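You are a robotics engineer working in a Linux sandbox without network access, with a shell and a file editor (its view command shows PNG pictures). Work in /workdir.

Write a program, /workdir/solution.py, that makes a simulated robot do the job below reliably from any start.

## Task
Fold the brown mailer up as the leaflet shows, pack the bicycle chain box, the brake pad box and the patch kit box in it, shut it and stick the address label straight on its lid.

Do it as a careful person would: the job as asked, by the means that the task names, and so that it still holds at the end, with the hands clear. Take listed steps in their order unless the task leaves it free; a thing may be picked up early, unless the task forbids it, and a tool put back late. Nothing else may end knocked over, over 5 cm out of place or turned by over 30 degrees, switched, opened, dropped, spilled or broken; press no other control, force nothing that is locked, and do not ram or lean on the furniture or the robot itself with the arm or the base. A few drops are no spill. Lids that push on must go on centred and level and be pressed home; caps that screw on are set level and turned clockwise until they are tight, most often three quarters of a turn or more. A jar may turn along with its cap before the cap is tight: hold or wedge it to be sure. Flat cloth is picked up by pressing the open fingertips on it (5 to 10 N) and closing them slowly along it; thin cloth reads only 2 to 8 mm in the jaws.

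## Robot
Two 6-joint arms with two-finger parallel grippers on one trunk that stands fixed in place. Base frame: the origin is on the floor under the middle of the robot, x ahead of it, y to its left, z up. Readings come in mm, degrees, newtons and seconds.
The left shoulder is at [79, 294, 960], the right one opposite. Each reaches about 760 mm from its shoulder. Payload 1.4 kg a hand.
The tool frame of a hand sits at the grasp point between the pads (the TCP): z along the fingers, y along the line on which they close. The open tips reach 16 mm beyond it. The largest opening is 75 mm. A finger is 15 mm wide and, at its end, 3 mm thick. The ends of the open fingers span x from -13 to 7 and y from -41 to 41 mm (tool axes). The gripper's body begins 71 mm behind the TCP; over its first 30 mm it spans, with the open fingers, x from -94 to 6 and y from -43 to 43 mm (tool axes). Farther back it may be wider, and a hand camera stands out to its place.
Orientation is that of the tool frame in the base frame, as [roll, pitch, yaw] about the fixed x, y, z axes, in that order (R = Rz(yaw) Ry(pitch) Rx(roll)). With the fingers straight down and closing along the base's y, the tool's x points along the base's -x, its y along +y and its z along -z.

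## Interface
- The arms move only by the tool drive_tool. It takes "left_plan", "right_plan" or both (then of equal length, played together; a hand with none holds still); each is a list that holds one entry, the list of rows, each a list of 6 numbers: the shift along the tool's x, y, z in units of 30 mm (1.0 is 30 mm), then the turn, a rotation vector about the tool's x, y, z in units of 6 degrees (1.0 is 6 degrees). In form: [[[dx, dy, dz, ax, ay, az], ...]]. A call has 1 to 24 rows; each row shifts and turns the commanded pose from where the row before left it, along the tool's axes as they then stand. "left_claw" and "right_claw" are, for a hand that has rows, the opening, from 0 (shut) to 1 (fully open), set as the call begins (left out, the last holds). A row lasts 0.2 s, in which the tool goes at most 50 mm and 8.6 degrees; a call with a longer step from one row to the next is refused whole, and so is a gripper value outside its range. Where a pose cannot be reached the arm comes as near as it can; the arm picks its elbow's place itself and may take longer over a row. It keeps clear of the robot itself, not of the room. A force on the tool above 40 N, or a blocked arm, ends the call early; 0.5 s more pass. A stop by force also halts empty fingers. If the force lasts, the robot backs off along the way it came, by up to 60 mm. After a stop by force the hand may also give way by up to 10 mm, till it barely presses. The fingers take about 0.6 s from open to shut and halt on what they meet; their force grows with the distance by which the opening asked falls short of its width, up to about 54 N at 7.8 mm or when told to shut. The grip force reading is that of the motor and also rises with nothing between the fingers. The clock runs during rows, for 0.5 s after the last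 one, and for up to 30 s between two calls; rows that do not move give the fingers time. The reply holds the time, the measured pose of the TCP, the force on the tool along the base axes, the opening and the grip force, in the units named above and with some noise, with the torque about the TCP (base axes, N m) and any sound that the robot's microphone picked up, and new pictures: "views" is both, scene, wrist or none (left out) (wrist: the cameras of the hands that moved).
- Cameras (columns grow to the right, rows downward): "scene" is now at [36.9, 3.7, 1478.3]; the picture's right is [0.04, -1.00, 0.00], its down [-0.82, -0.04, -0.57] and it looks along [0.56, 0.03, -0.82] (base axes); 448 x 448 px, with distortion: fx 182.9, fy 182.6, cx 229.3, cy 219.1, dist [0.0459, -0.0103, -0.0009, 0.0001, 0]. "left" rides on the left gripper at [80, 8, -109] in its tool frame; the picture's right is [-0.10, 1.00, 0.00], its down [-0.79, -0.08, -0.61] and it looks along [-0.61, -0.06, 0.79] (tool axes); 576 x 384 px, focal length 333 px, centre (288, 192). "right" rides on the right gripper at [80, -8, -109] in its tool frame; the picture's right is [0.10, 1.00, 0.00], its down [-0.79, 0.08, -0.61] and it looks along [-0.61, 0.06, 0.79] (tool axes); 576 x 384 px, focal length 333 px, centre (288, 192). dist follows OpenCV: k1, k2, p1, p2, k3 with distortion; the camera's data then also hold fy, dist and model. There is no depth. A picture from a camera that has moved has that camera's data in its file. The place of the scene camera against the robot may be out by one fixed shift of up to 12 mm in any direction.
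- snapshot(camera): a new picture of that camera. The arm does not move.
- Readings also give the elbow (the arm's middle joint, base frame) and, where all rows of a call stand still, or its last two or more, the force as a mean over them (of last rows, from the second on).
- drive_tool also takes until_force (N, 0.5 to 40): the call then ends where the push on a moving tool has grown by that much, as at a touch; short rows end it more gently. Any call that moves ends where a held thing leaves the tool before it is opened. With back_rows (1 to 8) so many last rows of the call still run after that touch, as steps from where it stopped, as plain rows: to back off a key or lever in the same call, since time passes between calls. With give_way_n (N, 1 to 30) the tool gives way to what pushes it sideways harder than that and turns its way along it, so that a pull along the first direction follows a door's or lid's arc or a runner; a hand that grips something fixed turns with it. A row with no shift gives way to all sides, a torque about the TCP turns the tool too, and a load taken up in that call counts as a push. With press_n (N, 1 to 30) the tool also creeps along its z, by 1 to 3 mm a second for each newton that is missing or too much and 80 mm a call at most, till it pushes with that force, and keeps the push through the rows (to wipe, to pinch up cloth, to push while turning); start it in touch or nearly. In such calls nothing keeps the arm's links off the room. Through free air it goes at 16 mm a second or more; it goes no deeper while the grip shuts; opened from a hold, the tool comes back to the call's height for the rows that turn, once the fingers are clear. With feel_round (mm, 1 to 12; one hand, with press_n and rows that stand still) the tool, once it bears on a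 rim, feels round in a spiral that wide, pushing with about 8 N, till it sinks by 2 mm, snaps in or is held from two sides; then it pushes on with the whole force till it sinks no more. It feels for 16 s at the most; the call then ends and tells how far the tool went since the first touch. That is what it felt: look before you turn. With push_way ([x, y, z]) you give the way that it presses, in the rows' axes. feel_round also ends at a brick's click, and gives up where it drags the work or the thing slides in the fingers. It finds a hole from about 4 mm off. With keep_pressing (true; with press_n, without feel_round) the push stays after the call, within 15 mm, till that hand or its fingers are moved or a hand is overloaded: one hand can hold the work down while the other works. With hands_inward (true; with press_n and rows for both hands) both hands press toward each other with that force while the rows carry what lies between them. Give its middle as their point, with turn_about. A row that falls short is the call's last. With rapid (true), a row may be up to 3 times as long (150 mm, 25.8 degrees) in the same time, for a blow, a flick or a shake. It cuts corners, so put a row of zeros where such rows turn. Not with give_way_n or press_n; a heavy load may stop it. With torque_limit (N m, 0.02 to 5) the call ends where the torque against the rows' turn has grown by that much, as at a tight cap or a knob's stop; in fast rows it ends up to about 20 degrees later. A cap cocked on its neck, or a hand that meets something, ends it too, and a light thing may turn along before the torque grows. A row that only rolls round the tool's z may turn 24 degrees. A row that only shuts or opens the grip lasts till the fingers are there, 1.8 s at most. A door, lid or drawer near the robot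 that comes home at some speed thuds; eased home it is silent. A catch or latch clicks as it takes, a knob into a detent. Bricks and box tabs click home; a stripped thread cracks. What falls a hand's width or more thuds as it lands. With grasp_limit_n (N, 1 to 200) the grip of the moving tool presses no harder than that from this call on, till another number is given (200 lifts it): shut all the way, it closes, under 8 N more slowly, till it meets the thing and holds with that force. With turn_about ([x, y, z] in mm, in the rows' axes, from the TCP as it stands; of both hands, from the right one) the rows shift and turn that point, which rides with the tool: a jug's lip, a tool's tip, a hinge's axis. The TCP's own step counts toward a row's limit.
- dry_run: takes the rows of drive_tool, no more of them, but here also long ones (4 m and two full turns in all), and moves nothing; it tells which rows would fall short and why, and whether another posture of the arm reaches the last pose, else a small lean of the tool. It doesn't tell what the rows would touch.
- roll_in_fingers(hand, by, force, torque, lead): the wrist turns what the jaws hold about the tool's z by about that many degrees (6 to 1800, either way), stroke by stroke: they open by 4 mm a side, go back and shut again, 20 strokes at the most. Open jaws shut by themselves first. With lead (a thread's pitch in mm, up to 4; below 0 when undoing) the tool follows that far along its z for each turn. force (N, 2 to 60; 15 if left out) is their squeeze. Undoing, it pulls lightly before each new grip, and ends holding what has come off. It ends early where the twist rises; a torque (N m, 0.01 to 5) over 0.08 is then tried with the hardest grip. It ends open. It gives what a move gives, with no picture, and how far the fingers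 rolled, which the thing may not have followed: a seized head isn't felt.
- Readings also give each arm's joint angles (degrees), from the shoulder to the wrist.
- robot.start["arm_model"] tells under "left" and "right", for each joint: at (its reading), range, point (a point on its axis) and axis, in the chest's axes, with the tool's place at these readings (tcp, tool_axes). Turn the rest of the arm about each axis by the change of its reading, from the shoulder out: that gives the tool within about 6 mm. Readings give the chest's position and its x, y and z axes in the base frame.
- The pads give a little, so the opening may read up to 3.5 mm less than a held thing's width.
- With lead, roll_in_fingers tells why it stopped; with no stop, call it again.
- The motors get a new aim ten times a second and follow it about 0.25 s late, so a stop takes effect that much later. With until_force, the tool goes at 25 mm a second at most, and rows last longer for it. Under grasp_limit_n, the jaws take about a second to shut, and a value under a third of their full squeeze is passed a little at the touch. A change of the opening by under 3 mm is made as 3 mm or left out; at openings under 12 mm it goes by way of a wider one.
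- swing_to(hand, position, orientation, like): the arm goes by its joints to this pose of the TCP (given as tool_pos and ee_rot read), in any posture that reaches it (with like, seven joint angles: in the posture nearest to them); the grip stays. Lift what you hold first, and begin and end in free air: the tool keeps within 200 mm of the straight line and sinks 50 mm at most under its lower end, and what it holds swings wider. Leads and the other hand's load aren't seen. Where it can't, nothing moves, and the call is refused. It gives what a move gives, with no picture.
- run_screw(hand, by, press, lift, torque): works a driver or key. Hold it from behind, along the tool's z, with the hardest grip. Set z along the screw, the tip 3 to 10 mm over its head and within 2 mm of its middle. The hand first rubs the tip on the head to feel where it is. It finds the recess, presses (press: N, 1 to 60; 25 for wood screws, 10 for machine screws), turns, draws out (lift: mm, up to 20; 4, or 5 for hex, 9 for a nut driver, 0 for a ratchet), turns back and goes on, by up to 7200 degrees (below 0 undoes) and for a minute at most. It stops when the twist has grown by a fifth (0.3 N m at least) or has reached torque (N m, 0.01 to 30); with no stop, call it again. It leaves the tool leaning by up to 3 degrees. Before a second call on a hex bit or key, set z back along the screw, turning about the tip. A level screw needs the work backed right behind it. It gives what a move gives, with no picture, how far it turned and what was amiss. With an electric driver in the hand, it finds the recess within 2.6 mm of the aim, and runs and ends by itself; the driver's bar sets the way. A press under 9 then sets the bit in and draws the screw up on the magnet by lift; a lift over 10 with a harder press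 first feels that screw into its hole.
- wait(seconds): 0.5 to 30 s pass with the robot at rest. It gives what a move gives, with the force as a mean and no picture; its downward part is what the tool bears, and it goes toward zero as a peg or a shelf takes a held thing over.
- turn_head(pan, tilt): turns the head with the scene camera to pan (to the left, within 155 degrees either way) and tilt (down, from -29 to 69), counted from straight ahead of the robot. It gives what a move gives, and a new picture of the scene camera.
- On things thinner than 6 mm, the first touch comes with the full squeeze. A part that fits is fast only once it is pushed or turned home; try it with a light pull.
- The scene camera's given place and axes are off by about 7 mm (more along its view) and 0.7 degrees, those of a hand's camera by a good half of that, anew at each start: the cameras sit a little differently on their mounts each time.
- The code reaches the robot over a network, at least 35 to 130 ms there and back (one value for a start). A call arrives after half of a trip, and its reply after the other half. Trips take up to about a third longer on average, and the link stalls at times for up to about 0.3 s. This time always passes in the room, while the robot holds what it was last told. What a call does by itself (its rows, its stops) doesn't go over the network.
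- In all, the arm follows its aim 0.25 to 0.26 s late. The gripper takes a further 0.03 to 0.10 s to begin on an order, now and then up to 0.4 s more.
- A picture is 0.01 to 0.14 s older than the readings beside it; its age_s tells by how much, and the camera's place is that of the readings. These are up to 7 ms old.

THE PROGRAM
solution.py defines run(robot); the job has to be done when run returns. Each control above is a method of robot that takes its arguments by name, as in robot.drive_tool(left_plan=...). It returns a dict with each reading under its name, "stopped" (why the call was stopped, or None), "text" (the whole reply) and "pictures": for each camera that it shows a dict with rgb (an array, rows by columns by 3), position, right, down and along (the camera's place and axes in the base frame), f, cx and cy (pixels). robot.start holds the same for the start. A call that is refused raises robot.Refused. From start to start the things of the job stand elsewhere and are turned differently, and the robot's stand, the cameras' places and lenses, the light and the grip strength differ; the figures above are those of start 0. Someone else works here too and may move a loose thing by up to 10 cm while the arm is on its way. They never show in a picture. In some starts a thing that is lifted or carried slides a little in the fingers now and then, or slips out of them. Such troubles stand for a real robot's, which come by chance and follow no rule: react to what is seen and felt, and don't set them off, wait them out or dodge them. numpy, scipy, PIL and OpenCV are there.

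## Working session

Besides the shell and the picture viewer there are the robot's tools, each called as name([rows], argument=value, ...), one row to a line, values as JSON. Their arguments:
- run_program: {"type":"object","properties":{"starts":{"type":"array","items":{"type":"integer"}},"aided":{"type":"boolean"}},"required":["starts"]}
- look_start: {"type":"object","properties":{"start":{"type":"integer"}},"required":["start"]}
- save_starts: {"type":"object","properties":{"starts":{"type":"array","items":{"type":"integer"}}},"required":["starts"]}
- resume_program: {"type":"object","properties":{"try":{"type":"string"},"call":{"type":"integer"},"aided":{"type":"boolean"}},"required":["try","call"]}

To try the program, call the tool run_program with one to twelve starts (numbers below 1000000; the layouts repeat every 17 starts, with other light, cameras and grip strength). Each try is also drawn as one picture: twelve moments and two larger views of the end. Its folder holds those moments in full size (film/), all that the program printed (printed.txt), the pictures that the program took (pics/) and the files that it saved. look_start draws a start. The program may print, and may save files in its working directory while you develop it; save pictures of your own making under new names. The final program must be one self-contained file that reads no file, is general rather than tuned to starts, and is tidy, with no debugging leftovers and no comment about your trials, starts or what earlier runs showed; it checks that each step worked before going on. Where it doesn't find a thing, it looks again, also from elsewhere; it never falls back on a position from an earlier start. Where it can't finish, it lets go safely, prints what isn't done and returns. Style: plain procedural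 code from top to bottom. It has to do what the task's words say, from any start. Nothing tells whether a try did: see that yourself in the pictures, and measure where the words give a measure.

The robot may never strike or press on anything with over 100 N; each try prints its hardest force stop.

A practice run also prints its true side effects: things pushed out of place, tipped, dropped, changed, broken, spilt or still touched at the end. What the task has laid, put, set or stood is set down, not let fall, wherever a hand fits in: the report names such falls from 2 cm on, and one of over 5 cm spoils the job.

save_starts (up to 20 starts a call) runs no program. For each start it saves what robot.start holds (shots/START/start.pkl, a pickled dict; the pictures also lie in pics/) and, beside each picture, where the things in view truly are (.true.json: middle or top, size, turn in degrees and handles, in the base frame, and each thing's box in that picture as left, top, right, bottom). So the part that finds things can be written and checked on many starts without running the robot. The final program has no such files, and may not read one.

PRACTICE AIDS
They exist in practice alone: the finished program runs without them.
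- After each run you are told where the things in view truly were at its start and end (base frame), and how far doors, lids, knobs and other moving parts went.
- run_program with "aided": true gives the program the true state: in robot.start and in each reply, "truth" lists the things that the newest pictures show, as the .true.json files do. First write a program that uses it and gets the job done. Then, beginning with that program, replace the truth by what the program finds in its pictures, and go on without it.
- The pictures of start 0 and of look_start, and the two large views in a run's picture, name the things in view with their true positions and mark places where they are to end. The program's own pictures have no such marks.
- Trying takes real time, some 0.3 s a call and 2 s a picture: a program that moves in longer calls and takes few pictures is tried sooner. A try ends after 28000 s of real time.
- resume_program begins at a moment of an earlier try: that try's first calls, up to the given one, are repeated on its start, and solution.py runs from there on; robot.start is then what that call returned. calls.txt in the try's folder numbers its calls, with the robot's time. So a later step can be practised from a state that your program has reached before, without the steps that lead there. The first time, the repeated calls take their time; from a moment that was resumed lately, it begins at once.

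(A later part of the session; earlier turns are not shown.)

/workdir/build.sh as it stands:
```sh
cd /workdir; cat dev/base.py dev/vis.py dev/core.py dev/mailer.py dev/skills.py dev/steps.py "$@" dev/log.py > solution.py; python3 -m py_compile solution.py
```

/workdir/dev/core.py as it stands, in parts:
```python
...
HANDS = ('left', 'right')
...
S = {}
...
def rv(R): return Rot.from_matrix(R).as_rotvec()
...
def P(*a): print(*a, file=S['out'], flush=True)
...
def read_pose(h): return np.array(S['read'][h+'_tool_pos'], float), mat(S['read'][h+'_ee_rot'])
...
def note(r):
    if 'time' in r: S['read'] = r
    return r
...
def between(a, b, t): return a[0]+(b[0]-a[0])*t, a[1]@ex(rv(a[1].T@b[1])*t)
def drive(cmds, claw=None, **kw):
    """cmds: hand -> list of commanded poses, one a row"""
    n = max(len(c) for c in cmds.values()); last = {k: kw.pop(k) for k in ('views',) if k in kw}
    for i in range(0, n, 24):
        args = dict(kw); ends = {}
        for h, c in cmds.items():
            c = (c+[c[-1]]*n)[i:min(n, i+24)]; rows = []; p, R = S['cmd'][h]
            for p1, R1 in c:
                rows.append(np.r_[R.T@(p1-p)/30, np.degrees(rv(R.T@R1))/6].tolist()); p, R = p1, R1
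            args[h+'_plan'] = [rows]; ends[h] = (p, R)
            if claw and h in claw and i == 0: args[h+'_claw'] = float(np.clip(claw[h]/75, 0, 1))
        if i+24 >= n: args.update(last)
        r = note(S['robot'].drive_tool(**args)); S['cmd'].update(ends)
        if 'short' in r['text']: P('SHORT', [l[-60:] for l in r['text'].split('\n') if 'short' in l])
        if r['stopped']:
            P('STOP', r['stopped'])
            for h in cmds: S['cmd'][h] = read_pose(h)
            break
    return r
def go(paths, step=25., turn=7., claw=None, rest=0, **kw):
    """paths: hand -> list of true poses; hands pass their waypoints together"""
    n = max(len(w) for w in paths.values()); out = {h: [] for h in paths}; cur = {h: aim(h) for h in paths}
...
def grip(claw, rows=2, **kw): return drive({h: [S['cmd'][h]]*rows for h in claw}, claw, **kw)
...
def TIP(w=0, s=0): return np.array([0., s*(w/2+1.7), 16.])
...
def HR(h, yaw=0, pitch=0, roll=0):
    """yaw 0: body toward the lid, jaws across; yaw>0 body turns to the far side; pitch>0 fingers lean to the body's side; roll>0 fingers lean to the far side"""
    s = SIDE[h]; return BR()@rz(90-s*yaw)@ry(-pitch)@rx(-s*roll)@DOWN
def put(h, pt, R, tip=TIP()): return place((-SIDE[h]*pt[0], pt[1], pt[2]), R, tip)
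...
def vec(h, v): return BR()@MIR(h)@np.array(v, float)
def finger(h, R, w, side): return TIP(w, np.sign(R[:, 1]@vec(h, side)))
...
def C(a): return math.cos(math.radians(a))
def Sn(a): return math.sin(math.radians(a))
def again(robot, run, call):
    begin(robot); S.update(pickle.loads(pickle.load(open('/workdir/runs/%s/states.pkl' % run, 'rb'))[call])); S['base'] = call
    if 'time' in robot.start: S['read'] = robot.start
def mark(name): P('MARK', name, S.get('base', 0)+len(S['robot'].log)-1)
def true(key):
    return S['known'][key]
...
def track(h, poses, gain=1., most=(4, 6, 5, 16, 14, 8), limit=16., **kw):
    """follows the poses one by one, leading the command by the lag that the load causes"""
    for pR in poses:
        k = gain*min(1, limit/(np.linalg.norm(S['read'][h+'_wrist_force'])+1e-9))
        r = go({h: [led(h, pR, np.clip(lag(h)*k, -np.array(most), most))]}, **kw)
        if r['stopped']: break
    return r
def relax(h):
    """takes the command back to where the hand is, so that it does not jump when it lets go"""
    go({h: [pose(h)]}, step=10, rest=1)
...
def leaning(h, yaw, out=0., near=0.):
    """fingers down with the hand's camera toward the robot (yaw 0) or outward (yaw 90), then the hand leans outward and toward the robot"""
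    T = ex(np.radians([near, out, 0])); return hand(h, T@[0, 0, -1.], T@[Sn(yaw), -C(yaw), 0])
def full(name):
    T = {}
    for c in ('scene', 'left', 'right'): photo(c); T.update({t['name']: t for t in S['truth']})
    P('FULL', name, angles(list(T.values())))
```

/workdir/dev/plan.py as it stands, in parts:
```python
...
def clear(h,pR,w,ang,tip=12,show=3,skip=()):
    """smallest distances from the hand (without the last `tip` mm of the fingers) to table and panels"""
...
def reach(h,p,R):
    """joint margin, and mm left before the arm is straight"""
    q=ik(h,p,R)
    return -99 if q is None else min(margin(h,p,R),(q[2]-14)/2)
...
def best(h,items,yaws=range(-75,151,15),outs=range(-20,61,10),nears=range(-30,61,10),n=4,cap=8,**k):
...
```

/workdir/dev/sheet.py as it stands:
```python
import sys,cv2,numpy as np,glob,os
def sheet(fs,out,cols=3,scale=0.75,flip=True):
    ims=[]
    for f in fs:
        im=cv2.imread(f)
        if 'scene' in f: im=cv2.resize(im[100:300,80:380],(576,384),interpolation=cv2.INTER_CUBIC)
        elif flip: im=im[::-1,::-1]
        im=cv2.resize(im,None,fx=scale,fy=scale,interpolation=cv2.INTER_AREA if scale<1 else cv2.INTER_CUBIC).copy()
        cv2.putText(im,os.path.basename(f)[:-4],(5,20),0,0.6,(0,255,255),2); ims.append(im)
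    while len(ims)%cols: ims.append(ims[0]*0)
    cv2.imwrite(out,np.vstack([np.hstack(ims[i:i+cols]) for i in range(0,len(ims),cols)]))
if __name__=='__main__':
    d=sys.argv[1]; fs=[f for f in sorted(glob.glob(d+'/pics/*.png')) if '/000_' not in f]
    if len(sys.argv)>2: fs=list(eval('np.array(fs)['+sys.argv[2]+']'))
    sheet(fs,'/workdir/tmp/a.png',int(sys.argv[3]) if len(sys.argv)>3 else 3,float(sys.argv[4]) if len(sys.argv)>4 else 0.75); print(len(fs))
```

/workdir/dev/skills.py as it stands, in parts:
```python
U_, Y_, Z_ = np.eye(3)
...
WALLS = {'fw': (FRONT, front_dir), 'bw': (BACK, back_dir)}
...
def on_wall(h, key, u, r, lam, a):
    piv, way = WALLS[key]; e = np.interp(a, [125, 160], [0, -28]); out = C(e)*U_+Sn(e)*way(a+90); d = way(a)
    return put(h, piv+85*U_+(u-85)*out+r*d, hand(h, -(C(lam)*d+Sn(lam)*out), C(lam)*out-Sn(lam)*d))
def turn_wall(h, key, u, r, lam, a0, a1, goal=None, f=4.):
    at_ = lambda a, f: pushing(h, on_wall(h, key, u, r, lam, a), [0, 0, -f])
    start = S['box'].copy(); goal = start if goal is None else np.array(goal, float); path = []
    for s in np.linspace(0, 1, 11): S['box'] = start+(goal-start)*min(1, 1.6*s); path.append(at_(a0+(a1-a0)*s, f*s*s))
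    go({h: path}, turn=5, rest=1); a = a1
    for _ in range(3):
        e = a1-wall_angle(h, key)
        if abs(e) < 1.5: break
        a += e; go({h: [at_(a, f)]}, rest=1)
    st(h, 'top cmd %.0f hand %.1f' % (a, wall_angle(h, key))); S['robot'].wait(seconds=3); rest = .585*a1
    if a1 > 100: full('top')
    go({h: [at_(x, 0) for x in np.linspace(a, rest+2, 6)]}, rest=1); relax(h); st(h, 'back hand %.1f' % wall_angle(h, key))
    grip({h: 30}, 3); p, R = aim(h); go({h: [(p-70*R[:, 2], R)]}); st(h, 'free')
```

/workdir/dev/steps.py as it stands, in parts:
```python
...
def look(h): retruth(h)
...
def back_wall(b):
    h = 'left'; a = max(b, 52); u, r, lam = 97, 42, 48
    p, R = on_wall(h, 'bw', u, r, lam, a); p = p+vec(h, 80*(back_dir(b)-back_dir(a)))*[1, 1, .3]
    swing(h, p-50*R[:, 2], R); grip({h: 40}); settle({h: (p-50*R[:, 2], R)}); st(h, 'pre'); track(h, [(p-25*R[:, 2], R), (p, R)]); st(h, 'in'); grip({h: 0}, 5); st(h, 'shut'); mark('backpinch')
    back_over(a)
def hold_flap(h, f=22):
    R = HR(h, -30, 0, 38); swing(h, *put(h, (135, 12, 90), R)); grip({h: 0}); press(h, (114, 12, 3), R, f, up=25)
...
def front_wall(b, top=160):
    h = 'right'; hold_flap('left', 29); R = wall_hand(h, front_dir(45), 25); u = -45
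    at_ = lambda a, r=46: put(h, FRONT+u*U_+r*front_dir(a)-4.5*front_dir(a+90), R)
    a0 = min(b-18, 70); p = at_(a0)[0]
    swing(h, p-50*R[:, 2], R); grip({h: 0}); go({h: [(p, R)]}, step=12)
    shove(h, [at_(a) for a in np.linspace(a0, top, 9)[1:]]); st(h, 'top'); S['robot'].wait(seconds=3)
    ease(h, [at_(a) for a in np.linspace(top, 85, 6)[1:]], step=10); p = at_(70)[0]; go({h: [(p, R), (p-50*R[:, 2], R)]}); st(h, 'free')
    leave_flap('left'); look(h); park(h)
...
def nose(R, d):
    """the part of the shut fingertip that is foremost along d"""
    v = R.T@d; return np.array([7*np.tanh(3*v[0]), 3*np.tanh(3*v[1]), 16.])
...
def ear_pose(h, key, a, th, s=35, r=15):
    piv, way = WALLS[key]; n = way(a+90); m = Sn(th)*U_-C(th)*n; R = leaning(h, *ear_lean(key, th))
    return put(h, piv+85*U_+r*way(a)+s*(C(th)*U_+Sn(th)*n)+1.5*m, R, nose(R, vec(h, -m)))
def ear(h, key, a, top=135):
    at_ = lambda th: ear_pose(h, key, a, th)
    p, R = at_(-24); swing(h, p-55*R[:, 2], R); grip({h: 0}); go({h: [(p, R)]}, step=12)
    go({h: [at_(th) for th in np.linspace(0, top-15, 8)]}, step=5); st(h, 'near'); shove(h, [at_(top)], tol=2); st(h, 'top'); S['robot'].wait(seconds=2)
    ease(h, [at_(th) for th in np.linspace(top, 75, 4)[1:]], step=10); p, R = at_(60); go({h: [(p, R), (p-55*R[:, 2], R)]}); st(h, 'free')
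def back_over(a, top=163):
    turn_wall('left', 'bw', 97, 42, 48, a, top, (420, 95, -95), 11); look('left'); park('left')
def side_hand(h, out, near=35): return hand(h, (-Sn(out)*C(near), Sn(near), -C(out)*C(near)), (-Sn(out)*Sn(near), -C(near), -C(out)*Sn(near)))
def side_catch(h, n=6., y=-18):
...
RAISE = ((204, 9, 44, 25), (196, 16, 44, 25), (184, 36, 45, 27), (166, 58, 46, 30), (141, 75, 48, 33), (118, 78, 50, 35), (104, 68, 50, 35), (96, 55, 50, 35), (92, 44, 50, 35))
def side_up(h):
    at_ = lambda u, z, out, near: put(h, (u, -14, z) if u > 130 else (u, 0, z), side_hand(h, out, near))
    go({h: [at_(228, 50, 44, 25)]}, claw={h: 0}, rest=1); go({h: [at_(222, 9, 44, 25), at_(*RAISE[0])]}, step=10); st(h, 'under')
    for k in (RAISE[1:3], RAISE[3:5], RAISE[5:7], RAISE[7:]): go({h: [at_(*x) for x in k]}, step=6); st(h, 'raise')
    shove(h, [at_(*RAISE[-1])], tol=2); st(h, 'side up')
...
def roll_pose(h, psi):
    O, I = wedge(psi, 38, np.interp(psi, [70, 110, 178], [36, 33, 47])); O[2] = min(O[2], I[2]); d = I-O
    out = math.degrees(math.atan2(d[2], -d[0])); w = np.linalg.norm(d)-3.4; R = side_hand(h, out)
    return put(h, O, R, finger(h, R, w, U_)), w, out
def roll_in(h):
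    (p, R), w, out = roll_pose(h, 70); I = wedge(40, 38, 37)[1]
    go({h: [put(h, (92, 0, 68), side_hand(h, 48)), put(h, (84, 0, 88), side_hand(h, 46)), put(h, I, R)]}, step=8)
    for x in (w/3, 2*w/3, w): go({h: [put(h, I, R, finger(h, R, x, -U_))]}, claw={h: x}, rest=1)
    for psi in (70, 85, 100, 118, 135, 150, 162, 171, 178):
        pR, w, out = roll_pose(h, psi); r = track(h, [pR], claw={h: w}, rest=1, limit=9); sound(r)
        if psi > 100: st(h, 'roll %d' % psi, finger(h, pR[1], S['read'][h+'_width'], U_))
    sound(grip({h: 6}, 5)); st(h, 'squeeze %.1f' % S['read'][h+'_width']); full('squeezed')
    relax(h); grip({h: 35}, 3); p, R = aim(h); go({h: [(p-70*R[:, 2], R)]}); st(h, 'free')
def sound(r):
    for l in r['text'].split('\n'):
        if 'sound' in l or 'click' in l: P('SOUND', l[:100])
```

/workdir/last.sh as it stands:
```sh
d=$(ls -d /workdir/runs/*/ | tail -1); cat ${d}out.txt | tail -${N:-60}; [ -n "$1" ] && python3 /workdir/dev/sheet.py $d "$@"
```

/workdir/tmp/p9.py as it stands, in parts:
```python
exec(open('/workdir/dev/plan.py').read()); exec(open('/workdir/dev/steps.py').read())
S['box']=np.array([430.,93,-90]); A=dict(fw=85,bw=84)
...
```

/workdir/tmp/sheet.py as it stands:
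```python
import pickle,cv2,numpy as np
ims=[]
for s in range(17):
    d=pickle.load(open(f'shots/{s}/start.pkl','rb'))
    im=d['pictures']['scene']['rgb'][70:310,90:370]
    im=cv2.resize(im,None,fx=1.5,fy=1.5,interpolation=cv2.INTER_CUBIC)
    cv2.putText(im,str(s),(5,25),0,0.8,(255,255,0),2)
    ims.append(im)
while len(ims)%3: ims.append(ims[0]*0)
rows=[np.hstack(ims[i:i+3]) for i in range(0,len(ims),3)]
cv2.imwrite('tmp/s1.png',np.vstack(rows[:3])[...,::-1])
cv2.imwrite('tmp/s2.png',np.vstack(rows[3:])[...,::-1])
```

```bash
cd /workdir; python3 - <<'E'
s=open('dev/skills.py').read()
s=s.replace("[125, 160], [0, -28]","[118, 160], [0, -36]")
s=s.replace("def turn_wall(h, key, u, r, lam, a0, a1, goal=None, f=4.):","def turn_wall(h, key, u, r, lam, a0, a1, goal=None, f=4., then=None):")
s=s.replace("""    go({h: [at_(x, 0) for x in np.linspace(a, rest+2, 6)]}, rest=1); relax(h)""","""    then = goal if then is None else np.array(then, float); path = []
    for s in np.linspace(0, 1, 8): S['box'] = goal+(then-goal)*np.clip(2*s-1, 0, 1); path.append(at_(a+(rest+2-a)*min(1, 1.3*s), 0))
    go({h: path}, rest=1); relax(h)""")
open('dev/skills.py','w').write(s)
s=open('dev/steps.py').read()
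s=s.replace("u, r, lam = 97, 42, 48\n    p, R = on_wall","u, r, lam = 97, 42, 57\n    p, R = on_wall")
s=s.replace("top=163):\n    turn_wall('left', 'bw', 97, 42, 48, a, top, (420, 95, -95), 11)","top=161):\n    turn_wall('left', 'bw', 97, 42, 57, a, top, (408, 70, -66), 9, (420, 95, -92))")
open('dev/steps.py','w').write(s)
E
cat > dev/e29.py <<'E'
def main(robot):
    again(robot,'032_start12',91)
    back_wall(50); mark('back')
    front_wall(true('fw')); full('front'); mark('front')
    hold_flap('left',28); mark('held')
    ear('right','bw',true('bw')); full('be'); ear('right','fw',true('fw')); look('right'); full('ears'); mark('ears')
    side_catch('right'); mark('caught'); side_up('right'); full('sideup'); mark('sideup')
    if true('row') > 50: roll_in('right'); full('rolled'); mark('rolled')
E
sh build.sh dev/e29.py; grep -n "MARK" runs/032_start12/out.txt; sed -n 1,200p runs/032_start12/out.txt | grep -A3 "MARK stood" | cut -c1-150
```

```text
8:MARK stood 91
12:MARK backpinch 100
17:MARK back 112
21:MARK front 142
MARK stood 91
pre [134.   97.3  61. ] [0.4 0.5 0. ] bw=51 fw=47 l=1 low=1 B[385  37 751] -67 t0
in [97.6 75.2 33.4] [-1.2  3.1 -1. ] bw=51 fw=47 l=1 low=1 B[385  37 751] -67 t0
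shut [97.3 74.6 34.2] [-1.  1.  0.] bw=51 fw=47 lbe=1 low=1 B[385  37 751] -67 t0
```

resume_program(try="032_start12", call=91, aided=true)

```text
start 12: the program ran to its end; ended at 209 s after 62 calls; force stops 0; side effects: spares mailer left side is still touched; picture: runs/043_start12/film.png
truly, at the start (base frame, mm): brown mailer middle [404.0, 88.0, 751.0], turned -74.0 degrees; bicycle chain box middle [394.0, 456.0, 760.0], turned -21.0 degrees; brown mailer inside top [408.0, 89.0, 753.0], turned -74.0 degrees; brake pad box middle [646.0, 288.0, 759.0], turned -110.0 degrees; patch kit box middle [405.0, -228.0, 760.0], turned 27.0 degrees; address label middle [615.0, -127.0, 826.0], turned -114.0 degrees; brown mailer left wall top middle [363.0, 229.0, 751.0], turned to -0.0 degrees (shut 90.0, open 0.0); brown mailer left inner wall middle [355.0, 258.0, 751.0], turned to -0.0 degrees (shut 90.0, open 0.0); brown mailer left outer wall middle [372.0, 199.0, 751.0], turned to -0.0 degrees (shut 90.0, open 0.0); brown mailer left front ear middle [302.0, 169.0, 751.0], turned to -0.0 degrees (shut 90.0, open 0.0); brown mailer right front ear middle [361.0, -35.0, 751.0], turned to -0.0 degrees (shut 90.0, open 0.0); brown mailer left back ear middle [447.0, 211.0, 751.0], turned to 0.0 degrees (shut 90.0, open 0.0); brown mailer front wall middle [331.0, 67.0, 751.0], turned to 0.0 degrees (shut 90.0, open 0.0); brown mailer right outer wall middle [436.0, -24.0, 751.0], turned to -0.0 degrees (shut 90.0, open 0.0); brown mailer right wall top middle [445.0, -53.0, 751.0], turned to -0.0 degrees (shut 90.0, open 0.0); brown mailer right inner wall middle [453.0, -82.0, 751.0], turned to -0.0 degrees (shut 90.0, open 0.0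)
truly, at the end (base frame, mm): brown mailer middle [432.0, 91.0, 752.0], turned -78.0 degrees; bicycle chain box middle [394.0, 456.0, 760.0], turned -21.0 degrees; brown mailer inside top [436.0, 92.0, 753.0], turned -78.0 degrees; brake pad box middle [646.0, 288.0, 759.0], turned -110.0 degrees; patch kit box middle [405.0, -228.0, 760.0], turned 27.0 degrees; address label middle [615.0, -127.0, 826.0], turned -114.0 degrees; brown mailer left outer wall middle [408.0, 205.0, 751.0], turned to -0.0 degrees (shut 90.0, open 0.0); brown mailer left wall top middle [402.0, 235.0, 752.0], turned to 1.1 degrees (shut 90.0, open 0.0); brown mailer left back ear middle [465.0, 206.0, 777.0], turned to -8.9 degrees (shut 90.0, open 0.0); brown mailer left inner wall middle [396.0, 264.0, 752.0], turned to 0.1 degrees (shut 90.0, open 0.0); brown mailer left front ear middle [357.0, 184.0, 777.0], turned to -11.6 degrees (shut 90.0, open 0.0); brown mailer left lid wing middle [474.0, 198.0, 853.0], turned to -3.7 degrees (shut 90.0, open 0.0); brown mailer back wall middle [483.0, 101.0, 779.0], turned to 83.0 degrees (shut 90.0, open 0.0); brown mailer front wall middle [382.0, 81.0, 779.0], turned to 87.3 degrees (shut 90.0, open 0.0); brown mailer lid middle [493.0, 103.0, 853.0], turned to -0.6 degrees (shut 90.0, open 0.0); brown mailer tuck flap middle [502.0, 105.0, 924.0], turned to -0.0 degrees (shut 90.0, open 0.0)
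truly, parts that move: brown mailer left wall top turns from 90 (shut) to 0 (open) degrees: -0 at the start, -0 to 1.3 on the way, 1.1 at the end; brown mailer left inner wall turns from 90 (shut) to 0 (open) degrees: -0 at the start, -0 to 0.1 on the way, 0.1 at the end; brown mailer left outer wall turns from 90 (shut) to 0 (open) degrees: -0 at the start, -0 to 3.2 on the way, -0 at the end; brown mailer left front ear turns from 90 (shut) to 0 (open) degrees: -0 at the start, -26.4 to -0 on the way, -11.6 at the end; brown mailer right front ear turns from 90 (shut) to 0 (open) degrees: -0 at the start, -26.4 to -0 on the way, -11.6 at the end; brown mailer left back ear turns from 90 (shut) to 0 (open) degrees: 0 at the start, -27.3 to 0.4 on the way, -8.9 at the end; brown mailer front wall turns from 90 (shut) to 0 (open) degrees: 0 at the start, 0 to 147.6 on the way, 87.3 at the end; brown mailer right outer wall turns from 90 (shut) to 0 (open) degrees: -0 at the start, -0 to 1.7 on the way, 0 at the end
```

```bash
cd /workdir; N=40 sh last.sh '-12:' 4 0.6 | cut -c1-170
```

```text
pre [138.6  93.8  55. ] [-0.1 -0.3 -0.3] bw=51 fw=47 l=1 low=1 B[385  37 751] -67 t0
in [97.1 74.5 31.3] [ 0.  -1.4  0.1] bw=51 fw=47 l=1 low=1 B[385  37 751] -67 t0
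shut [97.2 74.  31.8] [-0.8  0.1  0. ] bw=51 fw=47 low=1 B[385  37 751] -67 t0
MARK backpinch 99
top cmd 163 hand 160.5 [82.2  4.8 32.5] [ -4.6   2.5 -15.4] bw=145 fw=46 l=1 lbe=-27 llw=-14 low=3 B[388  50 757] -70 t7
FULL top bw=147 fw=46 l=1 lbe=-27 llw=-14 low=3 B[387  49 757] -71 t6
back hand 95.6 [97.  40.7 41.9] [0.5 0.7 0.7] bw=94 fw=46 l=-1 lbe=-7 llw=-4 low=3 lwt=1 B[417  87 759] -85 t4
free [153.1  37.4  79.1] [1.3 1.9 1. ] bw=85 fw=46 l=-1 lbe=-9 llw=-4 low=1 lwt=1 B[416  87 752] -85 t0
box [423.8  84.6 -85.2] bw=85 fw=46 l=-1 lbe=-9 llw=-4 low=1 lwt=1 B[416  87 752] -85 t0
MARK back 115
top [-48.9   0.7  30.1] [ 0.5  2.8 -9.1] bw=83 fw=148 l=-1 lbe=-9 lfe=-26 llw=-4 lwt=1 rfe=-26 B[433  90 751] -79 t0
free [ -25.9 -100.3   73.2] [ 2.2 -2.1  1.1] bw=83 fw=87 l=-1 lbe=-9 lfe=-12 llw=-4 lwt=1 rfe=-12 B[433  90 752] -79 t0
box [440.8  87.6 -78.2] bw=83 fw=87 l=-1 lbe=-9 lfe=-12 llw=-4 lwt=1 rfe=-12 B[433  90 751] -78 t0
FULL front fw=87 l=-1 lbe=-9 lfe=-12 llw=-4 lwt=1 rfe=-12 B[433  90 751] -78 t0
MARK front 148
MARK held 152

    ear('right','bw',true('bw')); full('be'); ear('right','fw',true('fw')); look('right'); full('ears'); mark('ears')
    ~~~^^^^^^^^^^^^^^^^^^^^^^^^^
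  File "solution.py", line 511, in ear
    p, R = at_(-24); swing(h, p-55*R[:, 2], R); grip({h: 0}); go({h: [(p, R)]}, step=12)
                     ~~~~~^^^^^^^^^^^^^^^^^^^^
  File "solution.py", line 156, in swing
    r = note(S['robot'].swing_to(hand=h, position=pc.tolist(), orientation=eul(Rc)))
             ~~~~~~~~~~~~~~~~~~~^^^^^^^^^^^^^^^^^^^^^^^^^^^^^^^^^^^^^^^^^^^^^^^^^^^
  File "solution.py", line 578, in g
    s.state(); r = f(**k); s.log.append((n, k, r)); return r
                   ~^^^^^
    return self._answer()
           ~~~~~~~~~~~~^^
Refused: it found no way there; nothing moved

12
```

View /workdir/tmp/a.png

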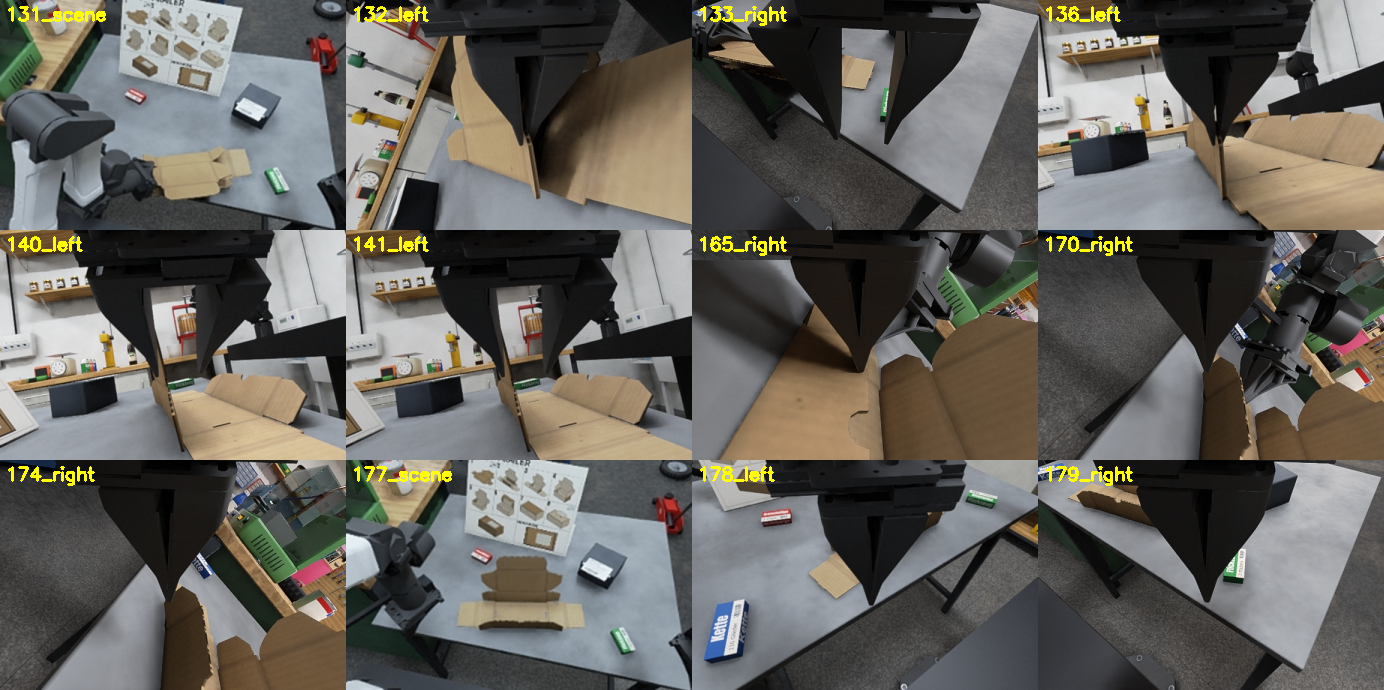

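```bash
cd /workdir
cat > tmp/p13.py <<'E'
exec(open('dev/plan.py').read()); exec(open('dev/steps.py').read())
B=[np.array([427.,93,-92])]; S['box']=B[0]
A=dict(bw=80,fw=85,lbe=0,rbe=90,rfe=90,row=90,rwt=70,riw=110)
def rp(y,near):
    R=side_hand('right',0,near); return put('right',(91.6,y,12),R,finger('right',R,11,U_)),11
for y,near in((0,35),(-5,42)):
  print(y,near,clear('right',*rp(y,near),A,show=5))
  for yy in (25,38):
    print(' strip',yy); best('left',[((-83,yy,61),A)],other=lambda:rp(y,near),boxes=B,n=2,nears=range(-30,41,10),outs=range(20,66,5))
E
python3 tmp/p13.py
```

```text
0 35 row/f- -0 rwt/f- 0 riw/f+ 2 rfe/f- 3 rbe/f- 4
 strip 25
   ((-75, 50, 40), (np.float64(4.6), 'fw/body'), 6, 1)
   ((-75, 45, 40), (np.float64(4.9), 'rwt/f+'), 9, -10)
 strip 38
   ((150, 65, 10), (np.float64(8.3), 'rwt/f-'), 12, -9)
   ((90, 20, 0), (np.float64(0.4), 'l/body'), 26, -9)
-5 42 row/f- -0 rwt/f- 0 fw/f+ 1 riw/f+ 2 rfe/f- 3
 strip 25
   ((90, 20, 0), (np.float64(2.6), 'l/body'), 28, 0)
   ((120, 20, -10), (np.float64(0.3), 'tf/cam'), 24, 1)
 strip 38
   ((90, 25, 0), (np.float64(-0.2), 'l/body'), 29, 1)
   ((90, 20, 0), (np.float64(0.4), 'l/body'), 26, 0)
```

```bash
cd /workdir; python3 - <<'E'
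s=open('dev/core.py').read()
old=s[s.index("def drive("):s.index("def go(")]
new='''def drive(cmds, claw=None, **kw):
    """cmds: hand -> list of commanded poses, one a row"""
    n = max(len(c) for c in cmds.values()); last = {k: kw.pop(k) for k in ('views',) if k in kw}
    for i in range(0, n, 24):
        args = dict(kw); ends = {}
        for h, c in cmds.items():
            c = (c+[c[-1]]*n)[i:min(n, i+24)]; rows = []; p, R = S['cmd'][h]
            for p1, R1 in c:
                rows.append(np.r_[R.T@(p1-p)/30, np.degrees(rv(R.T@R1))/6].tolist()); p, R = p1, R1
            args[h+'_plan'] = [rows]; ends[h] = (p, R)
            if claw and h in claw and i == 0: args[h+'_claw'] = float(np.clip(claw[h]/75, 0, 1))
        if i+24 >= n: args.update(last)
        r = note(S['robot'].drive_tool(**args)); S['cmd'].update(ends); sound(r)
        if 'short' in r['text']: P('SHORT', [l[-60:] for l in r['text'].split('\\n') if 'short' in l])
        if r['stopped']:
            P('STOP', r['stopped'][:70])
            for h in cmds: S['cmd'][h] = read_pose(h)
            break
    return r
'''
open('dev/core.py','w').write(s.replace(old,new))
s=open('dev/steps.py').read()
s=s.replace("rest=1, limit=9); sound(r)\n","rest=1, limit=9)\n        if r['stopped']: track(h, [pR], claw={h: w}, rest=1, limit=9)\n").replace("sound(grip({h: 6}, 5))","grip({h: 6}, 5)")
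s=s.replace("if 'sound' in l or 'click' in l: P('SOUND', l[:100])","if 'sound' in l.lower() or 'click' in l or 'hear' in l: P('SOUND', l[:100])")
open('dev/steps.py','w').write(s)
E
cat > dev/e30.py <<'E'
def main(robot):
    again(robot,'041_start12',228)
    roll_in('right'); full('rolled'); mark('rolled')
E
sh build.sh dev/e30.py; python3 - <<'E'
import pickle
L=pickle.load(open('/workdir/runs/042_start12/log.pkl','rb'))
r=[x[2] for x in L if x[0]=='drive_tool'][-5]; print(r.keys()); print(r['text'][:900])
E
```

```text
dict_keys(['stopped', 'text', 'time', 'left_tool_pos', 'left_ee_rot', 'left_wrist_force', 'left_ft_torque', 'left_width', 'left_gripper_force', 'left_joint angles', 'left_elbow', 'right_tool_pos', 'right_ee_rot', 'right_wrist_force', 'right_ft_torque', 'right_width', 'right_gripper_force', 'right_joint angles', 'right_elbow', "right joints allow a turn about the tool's z of", 'chest position', 'chest axes', 'head pan, tilt', 'stopped in row 2 (right hand)', 'truth', 'pictures'])
time: 313.2
left_tool_pos: [434.9, 209.7, 768.4]
left_ee_rot: [-141.2, -7.2, -149.3]
left_wrist_force: [1.8, -0.1, -0.4]
left_ft_torque: [-0.05, -0.03, 0.05]
left_width: 0.0
left_gripper_force: 45.9
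left_joint angles: [-4.6, 41.7, 0.0, 112.2, 12.4, 52.7, 33.3]
left_elbow: [255.0, 316.1, 1156.9]
right_tool_pos: [409.7, 19.2, 799.2]
right_ee_rot: [178.0, 36.0, 177.7]
right_wrist_force: [0.6, -0.7, -0.7]
right_ft_torque: [0.01, 0.03, -0.02]
right_width: 12.9
right_gripper_force: 8.4
right_joint angles: [47.7, 38.5, 0.0, 99.2, 15.6, 115.3, 43.3]
right_elbow: [183.9, -164.0, 1166.0]
right joints allow a turn about the tool's z of: [70.0, -170.0]
chest position: [0.2, 0.1, 959.9]
chest axes: [[1.0, 0.0, 0.0], [0.0, 1.0, 0.0], [0.0, 0.0, 1.0]]
head pan, tilt: [12.5, 56.7]
stopped in row 2 (right hand): the held thing left the tool; the commanded pose is now the measured one
```

resume_program(try="041_start12", call=228, aided=true)

```text
start 12: the program ran to its end; ended at 322 s after 32 calls; force stops 0; side effects: spares mailer right inner is still touched; spares mailer left side is still touched; picture: runs/044_start12/film.png
truly, at the start (base frame, mm): brown mailer middle [404.0, 88.0, 751.0], turned -74.0 degrees; bicycle chain box middle [394.0, 456.0, 760.0], turned -21.0 degrees; brown mailer inside top [408.0, 89.0, 753.0], turned -74.0 degrees; brake pad box middle [646.0, 288.0, 759.0], turned -110.0 degrees; patch kit box middle [405.0, -228.0, 760.0], turned 27.0 degrees; address label middle [615.0, -127.0, 826.0], turned -114.0 degrees; brown mailer left wall top middle [363.0, 229.0, 751.0], turned to -0.0 degrees (shut 90.0, open 0.0); brown mailer left inner wall middle [355.0, 258.0, 751.0], turned to -0.0 degrees (shut 90.0, open 0.0); brown mailer left outer wall middle [372.0, 199.0, 751.0], turned to -0.0 degrees (shut 90.0, open 0.0); brown mailer left front ear middle [302.0, 169.0, 751.0], turned to -0.0 degrees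 (shut 90.0, open 0.0); brown mailer right front ear middle [361.0, -35.0, 751.0], turned to -0.0 degrees (shut 90.0, open 0.0); brown mailer left back ear middle [447.0, 211.0, 751.0], turned to 0.0 degrees (shut 90.0, open 0.0); brown mailer front wall middle [331.0, 67.0, 751.0], turned to 0.0 degrees (shut 90.0, open 0.0); brown mailer right outer wall middle [436.0, -24.0, 751.0], turned to -0.0 degrees (shut 90.0, open 0.0); brown mailer right wall top middle [445.0, -53.0, 751.0], turned to -0.0 degrees (shut 90.0, open 0.0); brown mailer right inner wall middle [453.0, -82.0, 751.0], turned to -0.0 degrees (shut 90.0, open 0.0)
truly, at the end (base frame, mm): brown mailer middle [413.0, 93.0, 751.0], turned -95.0 degrees; bicycle chain box middle [394.0, 456.0, 760.0], turned -21.0 degrees; brown mailer inside top [417.0, 92.0, 753.0], turned -95.0 degrees; brake pad box middle [646.0, 288.0, 759.0], turned -110.0 degrees; patch kit box middle [405.0, -228.0, 760.0], turned 27.0 degrees; address label middle [615.0, -127.0, 825.0], turned -114.0 degrees; brown mailer left outer wall middle [424.0, 208.0, 751.0], turned to -0.0 degrees (shut 90.0, open 0.0); brown mailer left wall top middle [426.0, 239.0, 752.0], turned to 1.1 degrees (shut 90.0, open 0.0); brown mailer right inner wall middle [406.0, 5.0, 811.0], turned to 73.2 degrees (shut 90.0, open 0.0); brown mailer right front ear middle [373.0, 8.0, 781.0], turned to 81.1 degrees (shut 90.0, open 0.0); brown mailer right wall top middle [404.0, -21.0, 803.0], turned to 35.0 degrees (shut 90.0, open 0.0); brown mailer left inner wall middle [429.0, 269.0, 753.0], turned to 1.1 degrees (shut 90.0, open 0.0); brown mailer left back ear middle [478.0, 193.0, 777.0], turned to -0.7 degrees (shut 90.0, open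 0.0); brown mailer left front ear middle [364.0, 203.0, 776.0], turned to -14.4 degrees (shut 90.0, open 0.0); brown mailer right outer wall middle [405.0, -9.0, 776.0], turned to 61.3 degrees (shut 90.0, open 0.0); brown mailer right back ear middle [441.0, 1.0, 782.0], turned to 79.3 degrees (shut 90.0, open 0.0)
truly, parts that move: brown mailer left wall top turns from 90 (shut) to 0 (open) degrees: -0 at the start, -0 to 1.2 on the way, 1.1 at the end; brown mailer left inner wall turns from 90 (shut) to 0 (open) degrees: -0 at the start, -0 to 1.2 on the way, 1.1 at the end; brown mailer left outer wall turns from 90 (shut) to 0 (open) degrees: -0 at the start, -0.1 to 2.7 on the way, -0 at the end; brown mailer left front ear turns from 90 (shut) to 0 (open) degrees: -0 at the start, -14.4 to -0 on the way, -14.4 at the end; brown mailer right front ear turns from 90 (shut) to 0 (open) degrees: -0 at the start, -0 to 105 on the way, 81.1 at the end; brown mailer left back ear turns from 90 (shut) to 0 (open) degrees: 0 at the start, -0.8 to 0 on the way, -0.7 at the end; brown mailer front wall turns from 90 (shut) to 0 (open) degrees: 0 at the start, 0 to 79 on the way, 79 at the end; brown mailer right outer wall turns from 90 (shut) to 0 (open) degrees: -0 at the start, -0 to 93 on the way, 61.3 at the end
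```

```bash
cd /workdir; N=40 sh last.sh '-10:-2' 4 0.6 | cut -c1-170 | sed 's/lbe=-1 lfe=-14 liw=1 lwt=1//'
```

```text
roll 118 [90.2  1.7 42.4] [-1.3  1.1 -2.6] fw=79  rfe=95 riw=48 row=91 rwt=65 B[419  95 751] -92 t0
roll 135 [90.1  1.2 38. ] [-1.9 -0.1 -2.6] fw=79  rbe=97 rfe=93 riw=64 row=90 rwt=68 B[419  95 751] -92 t0
roll 150 [91.2  0.5 28.6] [-0.8 -0.5 -4. ] fw=79  rbe=92 rfe=89 riw=86 row=89 rwt=63 B[419  95 751] -92 t0
roll 162 [91.1  1.1 21.2] [-1.3  1.1 -4.4] bw=74 fw=79  rfe=89 riw=102 row=90 rwt=58 B[419  95 751] -92 t0
roll 171 [91.7  1.3 18.1] [ -0.3   3.7 -12.2] bw=74 fw=79  rfe=89 riw=112 row=90 rwt=57 B[419  95 751] -92 t0
STOP stopped in row 2 (right hand): the held thing left the tool; the comma
roll 178 [91.6  3.4 19.2] [-1.1  1.1 -3.8] bw=75 fw=79  rfe=90 riw=122 row=90 rwt=52 B[421  94 751] -92 t0
squeeze 8.4 [85.2  3.4 18.7] [ 0.6  0.3 -2.5] bw=75 fw=79  rfe=90 riw=122 row=90 rwt=57 B[421  94 752] -92 t0
FULL squeezed fw=79  rfe=90 riw=122 row=90 rwt=57 B[421  94 752] -92 t0
free [ 85.8 -38.   71.2] [ 2.2 -1.6  1.4]  rbe=79 rfe=81 riw=73 row=61 rwt=35 B[413  93 751] -95 t0
FULL rolled  rbe=79 rfe=81 riw=73 row=61 rwt=35 B[413  93 751] -95 t0
MARK rolled 260
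8
```

View /workdir/tmp/a.png

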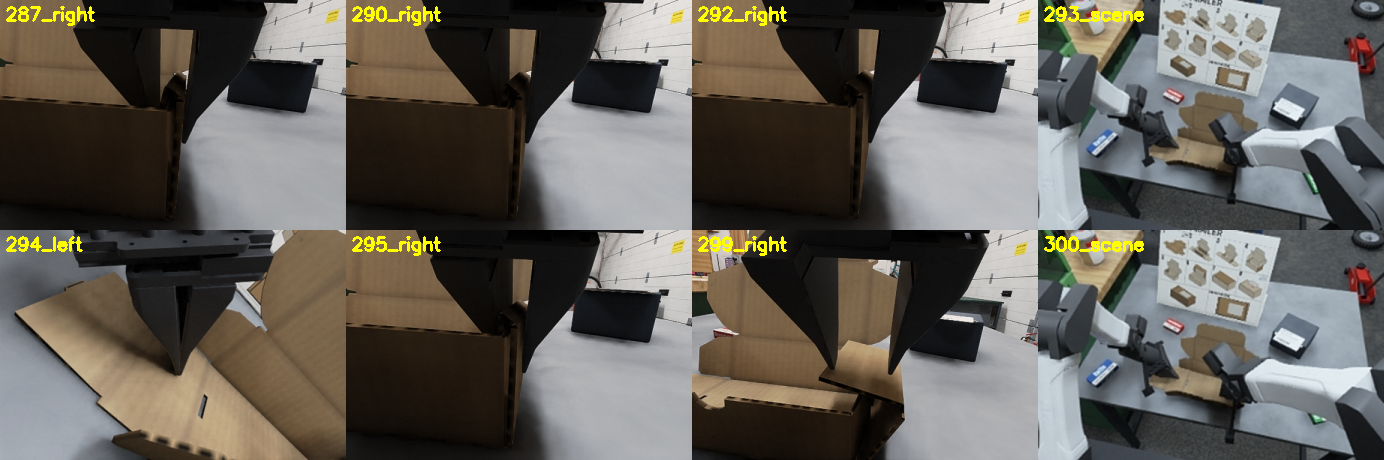

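```bash
cd /workdir
cat > tmp/p14.py <<'E'
exec(open('dev/plan.py').read()); exec(open('dev/steps.py').read())
def back(pR,d): return (pR[0]-d*pR[1][:,2],pR[1])
def items(h):
    o={}
    for key in('bw','fw'):
        o['e'+key]=min([reach(h,*ear_pose(h,key,84,th)) for th in(-30,0,60,100,145)]+[reach(h,*back(ear_pose(h,key,84,-30),55)),reach(h,*back(ear_pose(h,key,84,60),55))])
    o['catch']=min(reach(h,*put(h,p,side_hand(h,6.5,32),TIP(50,0))) for p in((190,-18,0),(160,-18,45)))
    o['up']=min(reach(h,*put(h,(u,-14,z),side_hand(h,a,b))) for u,z,a,b in RAISE+((228,50,44,25),))
    o['roll']=min(reach(h,*roll_pose(h,p)[0]) for p in(70,100,135,178))
    o['hold']=reach(h,*put(h,(114,12,3),HR(h,-30,0,38)))
    o['top']=reach(h,*put(h,(90,0,50),leaning(h,90,8,0)))
    return ' '.join('%s %d'%kv for kv in o.items())
for b in((400,95,-90),(420,95,-90),(420,95,-97),(420,95,-83),(400,60,-90),(420,60,-90),(420,20,-90),(400,20,-90),(400,60,-83)):
    S['box']=np.array(b,float); print(b,'R',items('right'),'| L',items('left'))
E
python3 tmp/p14.py
```

```text
(400, 95, -90) R ebw 33 efw 7 catch 43 up 29 roll 41 hold 52 top 28 | L ebw 16 efw -4 catch 28 up 23 roll 26 hold 50 top 46
(420, 95, -90) R ebw 28 efw 11 catch 47 up 34 roll 40 hold 50 top 24 | L ebw 11 efw -2 catch 32 up 28 roll 31 hold 52 top 43
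(420, 95, -97) R ebw 36 efw 11 catch 44 up 27 roll 39 hold 49 top 26 | L ebw -99 efw -18 catch 39 up 36 roll 38 hold 47 top 41
(420, 95, -83) R ebw 14 efw 14 catch 51 up 41 roll 41 hold 45 top 22 | L ebw 29 efw -5 catch 26 up 20 roll 25 hold 46 top 44
(400, 60, -90) R ebw 33 efw 2 catch 38 up 26 roll 36 hold 51 top 33 | L ebw 25 efw -2 catch 28 up 22 roll 27 hold 48 top 44
(420, 60, -90) R ebw 28 efw 6 catch 42 up 31 roll 41 hold 51 top 30 | L ebw 20 efw 1 catch 33 up 27 roll 32 hold 53 top 41
(420, 20, -90) R ebw 27 efw 1 catch 38 up 28 roll 36 hold 53 top 34 | L ebw 24 efw 0 catch 34 up 27 roll 33 hold 53 top 38
(400, 20, -90) R ebw 31 efw -2 catch 33 up 23 roll 32 hold 49 top 37 | L ebw 29 efw -4 catch 30 up 22 roll 29 hold 48 top 41
(400, 60, -83) R ebw 21 efw 6 catch 42 up 33 roll 41 hold 50 top 31 | L ebw 33 efw -11 catch 22 up 15 roll 21 hold 39 top 45
```

```bash
cd /workdir; cat > tmp/p15.py <<'E'
exec(open('dev/plan.py').read()); exec(open('dev/steps.py').read())
BX=[np.array(b,float) for b in((410,90,-94),(410,70,-86),(425,85,-90))]
def ep(h,key,a,th,o,s=35,r=15):
    piv, way = WALLS[key]; n = way(a+90); m = Sn(th)*U_-C(th)*n; R = leaning(h, *o)
    return put(h, piv+85*U_+r*way(a)+s*(C(th)*U_+Sn(th)*n)+1.5*m, R, nose(R, vec(h, -m)))
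for th in(-30,40,100,145):
    out=[]
    for o in itertools.product(range(-75,151,15),range(0,66,10),range(-20,51,10)):
        if np.hypot(*o[1:])>64: continue
        m=99
        for h in HANDS:
            for b in BX:
                S['box']=b; pR=ep(h,'fw',84,th,o); m=min(m,reach(h,*pR),reach(h,pR[0]-(45 if th<60 else 0)*pR[1][:,2],pR[1]))
        if m<10: continue
        c=clear('right',pR,0,dict(fw=84,bw=82,rbe=80,rfe=max(th,-12)),12,None)[0]
        if c[0]>1: out.append((min(c[0],4)+min(m,25)/8,o,round(m),round(c[0],1),c[1]))
    out.sort(reverse=True); print(th,len(out),[x[1:] for x in out[:14]])
E
python3 tmp/p15.py | sed 's/np.float64//g'
```

```text
-30 55 [((120, 0, 20), 25, (10.5), 'rfe'), ((105, 0, 20), 29, (9.2), 'rfe'), ((90, 10, 20), 27, (7.7), 'rfe'), ((90, 0, 20), 32, (8.6), 'rfe'), ((75, 10, 20), 30, (5.0), 'fw'), ((75, 20, 20), 24, (5.4), 'rfe'), ((105, 10, 20), 24, (8.3), 'rfe'), ((120, 0, 10), 23, (4.7), 'rfe'), ((75, 0, 30), 23, (9.7), 'fw'), ((90, 20, 20), 22, (7.0), 'rfe'), ((105, 0, 10), 38, (3.5), 'rfe'), ((90, 0, 30), 21, (12.1), 'rfe'), ((120, 10, 20), 20, (9.5), 'rfe'), ((105, 20, 20), 19, (7.6), 'rfe')]
40 48 [((-45, 40, 20), 31, (4.5), 'rfe'), ((-15, 60, 20), 25, (5.0), 'rfe'), ((-15, 50, 20), 30, (3.7), 'rfe'), ((-15, 50, 30), 21, (4.0), 'rfe'), ((-30, 50, 30), 21, (5.5), 'rfe'), ((-30, 40, 30), 20, (4.4), 'rfe'), ((-45, 40, 30), 20, (6.1), 'rfe'), ((-30, 50, 20), 29, (3.3), 'rfe'), ((-45, 30, 30), 19, (4.6), 'rfe'), ((-15, 60, 10), 27, (3.2), 'rfe'), ((-60, 40, 30), 18, (5.6), 'rfe'), ((-60, 30, 30), 18, (4.7), 'rfe'), ((-30, 50, 10), 37, (3.0), 'rfe'), ((-60, 40, 20), 19, (3.5), 'rfe')]
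100 91 [((30, 50, 30), 26, (4.7), 'rfe'), ((30, 50, 20), 36, (5.1), 'rfe'), ((15, 60, 20), 26, (6.5), 'rfe'), ((15, 50, 30), 28, (5.5), 'rfe'), ((15, 50, 20), 37, (5.9), 'rfe'), ((15, 40, 20), 39, (4.2), 'rfe'), ((0, 60, 20), 26, (6.3), 'rbe'), ((0, 50, 30), 30, (5.9), 'rfe'), ((-15, 60, 20), 26, (6.0), 'rbe'), ((-15, 50, 30), 30, (5.3), 'rfe'), ((-15, 50, 20), 36, (5.5), 'rbe'), ((-15, 40, 30), 30, (4.4), 'rfe'), ((-30, 50, 30), 30, (5.9), 'rfe'), ((-30, 50, 20), 36, (6.4), 'rbe')]
145 17 [((75, 50, -10), 37, (3.9), 'rfe'), ((60, 60, 0), 28, (2.5), 'table'), ((-15, 50, 20), 36, (2.1), 'rbe'), ((-30, 50, 20), 36, (2.1), 'rbe'), ((-60, 30, 0), 19, (2.8), 'rfe'), ((60, 50, 0), 38, (1.9), 'rfe'), ((-30, 40, 20), 36, (1.9), 'rfe'), ((45, 60, 10), 28, (1.8), 'rfe'), ((75, 50, 0), 38, (1.8), 'rfe'), ((-15, 60, 20), 27, (1.7), 'rbe'), ((90, 50, -10), 25, (1.6), 'rfe'), ((0, 60, 20), 27, (1.5), 'rbe'), ((60, 40, 0), 42, (1.3), 'rfe'), ((-30, 50, 30), 27, (1.2), 'rfe')]
```

```bash
cd /workdir; cat > tmp/p15.py <<'E'
exec(open('dev/plan.py').read()); exec(open('dev/steps.py').read())
BX=[np.array(b,float) for b in((410,90,-94),(410,70,-86),(425,85,-90))]
def ep(h,key,a,th,o,s=35,r=15):
    piv, way = WALLS[key]; n = way(a+90); m = Sn(th)*U_-C(th)*n; R = leaning(h, *o)
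    return put(h, piv+85*U_+r*way(a)+s*(C(th)*U_+Sn(th)*n)+1.5*m, R, nose(R, vec(h, -m)))
for o in((-30,50,20),(-30,45,25),(-45,40,25),(-45,45,18),(-60,35,22)):
  print(o)
  for th in(-34,-12,15,40,70,100,125,145):
        m=99
        for h in HANDS:
            for b in BX:
                S['box']=b; pR=ep(h,'fw',84,th,o); m=min(m,reach(h,*pR),reach(h,pR[0]-(55 if th<80 else 0)*pR[1][:,2],pR[1]))
        print('   %d:r%d %s'%(th,m,clear('right',pR,0,dict(fw=84,bw=82,rbe=80,rfe=max(th,-12)),12,1)),end='')
  print()
print('back')
for th in(-34,-12,30,60,100,125,145):
    S['box']=BX[2]; pR=ear_pose('right','bw',82,th); print(th,clear('right',pR,0,dict(fw=84,bw=82,rfe=-12,rbe=max(th,-9)),12,2),round(reach('right',*pR)))
E
python3 tmp/p15.py | sed 's/np.float64//g'
```

```text
(-30, 50, 20)
   -34:r18 rfe/f+ -1   -12:r20 rfe/f+ -1   15:r23 rfe/f+ 0   40:r27 rfe/f+ 3   70:r32 rfe/f+ 8   100:r35 rbe/f+ 6   125:r36 rbe/f+ 2   145:r35 rbe/f+ 2
(-30, 45, 25)
   -34:r15 rfe/f+ -0   -12:r17 rfe/f+ 1   15:r20 rfe/f+ 0   40:r24 rfe/f+ 3   70:r29 rfe/f+ 6   100:r34 rfe/f+ 5   125:r32 rfe/f+ 3   145:r31 rfe/f- 2
(-45, 40, 25)
   -34:r15 rfe/f+ 1   -12:r17 rfe/f+ -1   15:r20 rfe/f+ 1   40:r24 rfe/f+ 4   70:r28 rfe/f+ 5   100:r31 rfe/f+ 5   125:r29 rfe/f+ 4   145:r28 rfe/f- -0
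(-45, 45, 18)
   -34:r19 rfe/f+ 1   -12:r21 rfe/f+ -1   15:r25 rfe/f+ 1   40:r29 rfe/f+ 3   70:r33 rfe/f+ 6   100:r31 rfe/f+ 6   125:r29 rbe/f+ 4   145:r27 rfe/f- 2
(-60, 35, 22)
   -34:r14 rfe/f+ 4   -12:r16 rfe/f+ -1   15:r18 rfe/f+ 1   40:r19 rfe/f+ 3   70:r19 rfe/f+ 5   100:r17 rfe/f+ 5   125:r15 rfe/f- 3   145:r13 rfe/f- -1
back
-34 rbe/f+ 9 table/f- 17 27
-12 rbe/f+ -1 row/f- 17 30
30 rbe/f+ 2 row/f- 16 35
60 rbe/f+ 5 row/f- 17 36
100 rbe/f+ 8 rlw/body 10 48
125 rbe/f+ 7 rlw/body 8 51
145 rbe/f+ 4 rlw/body 5 46
```

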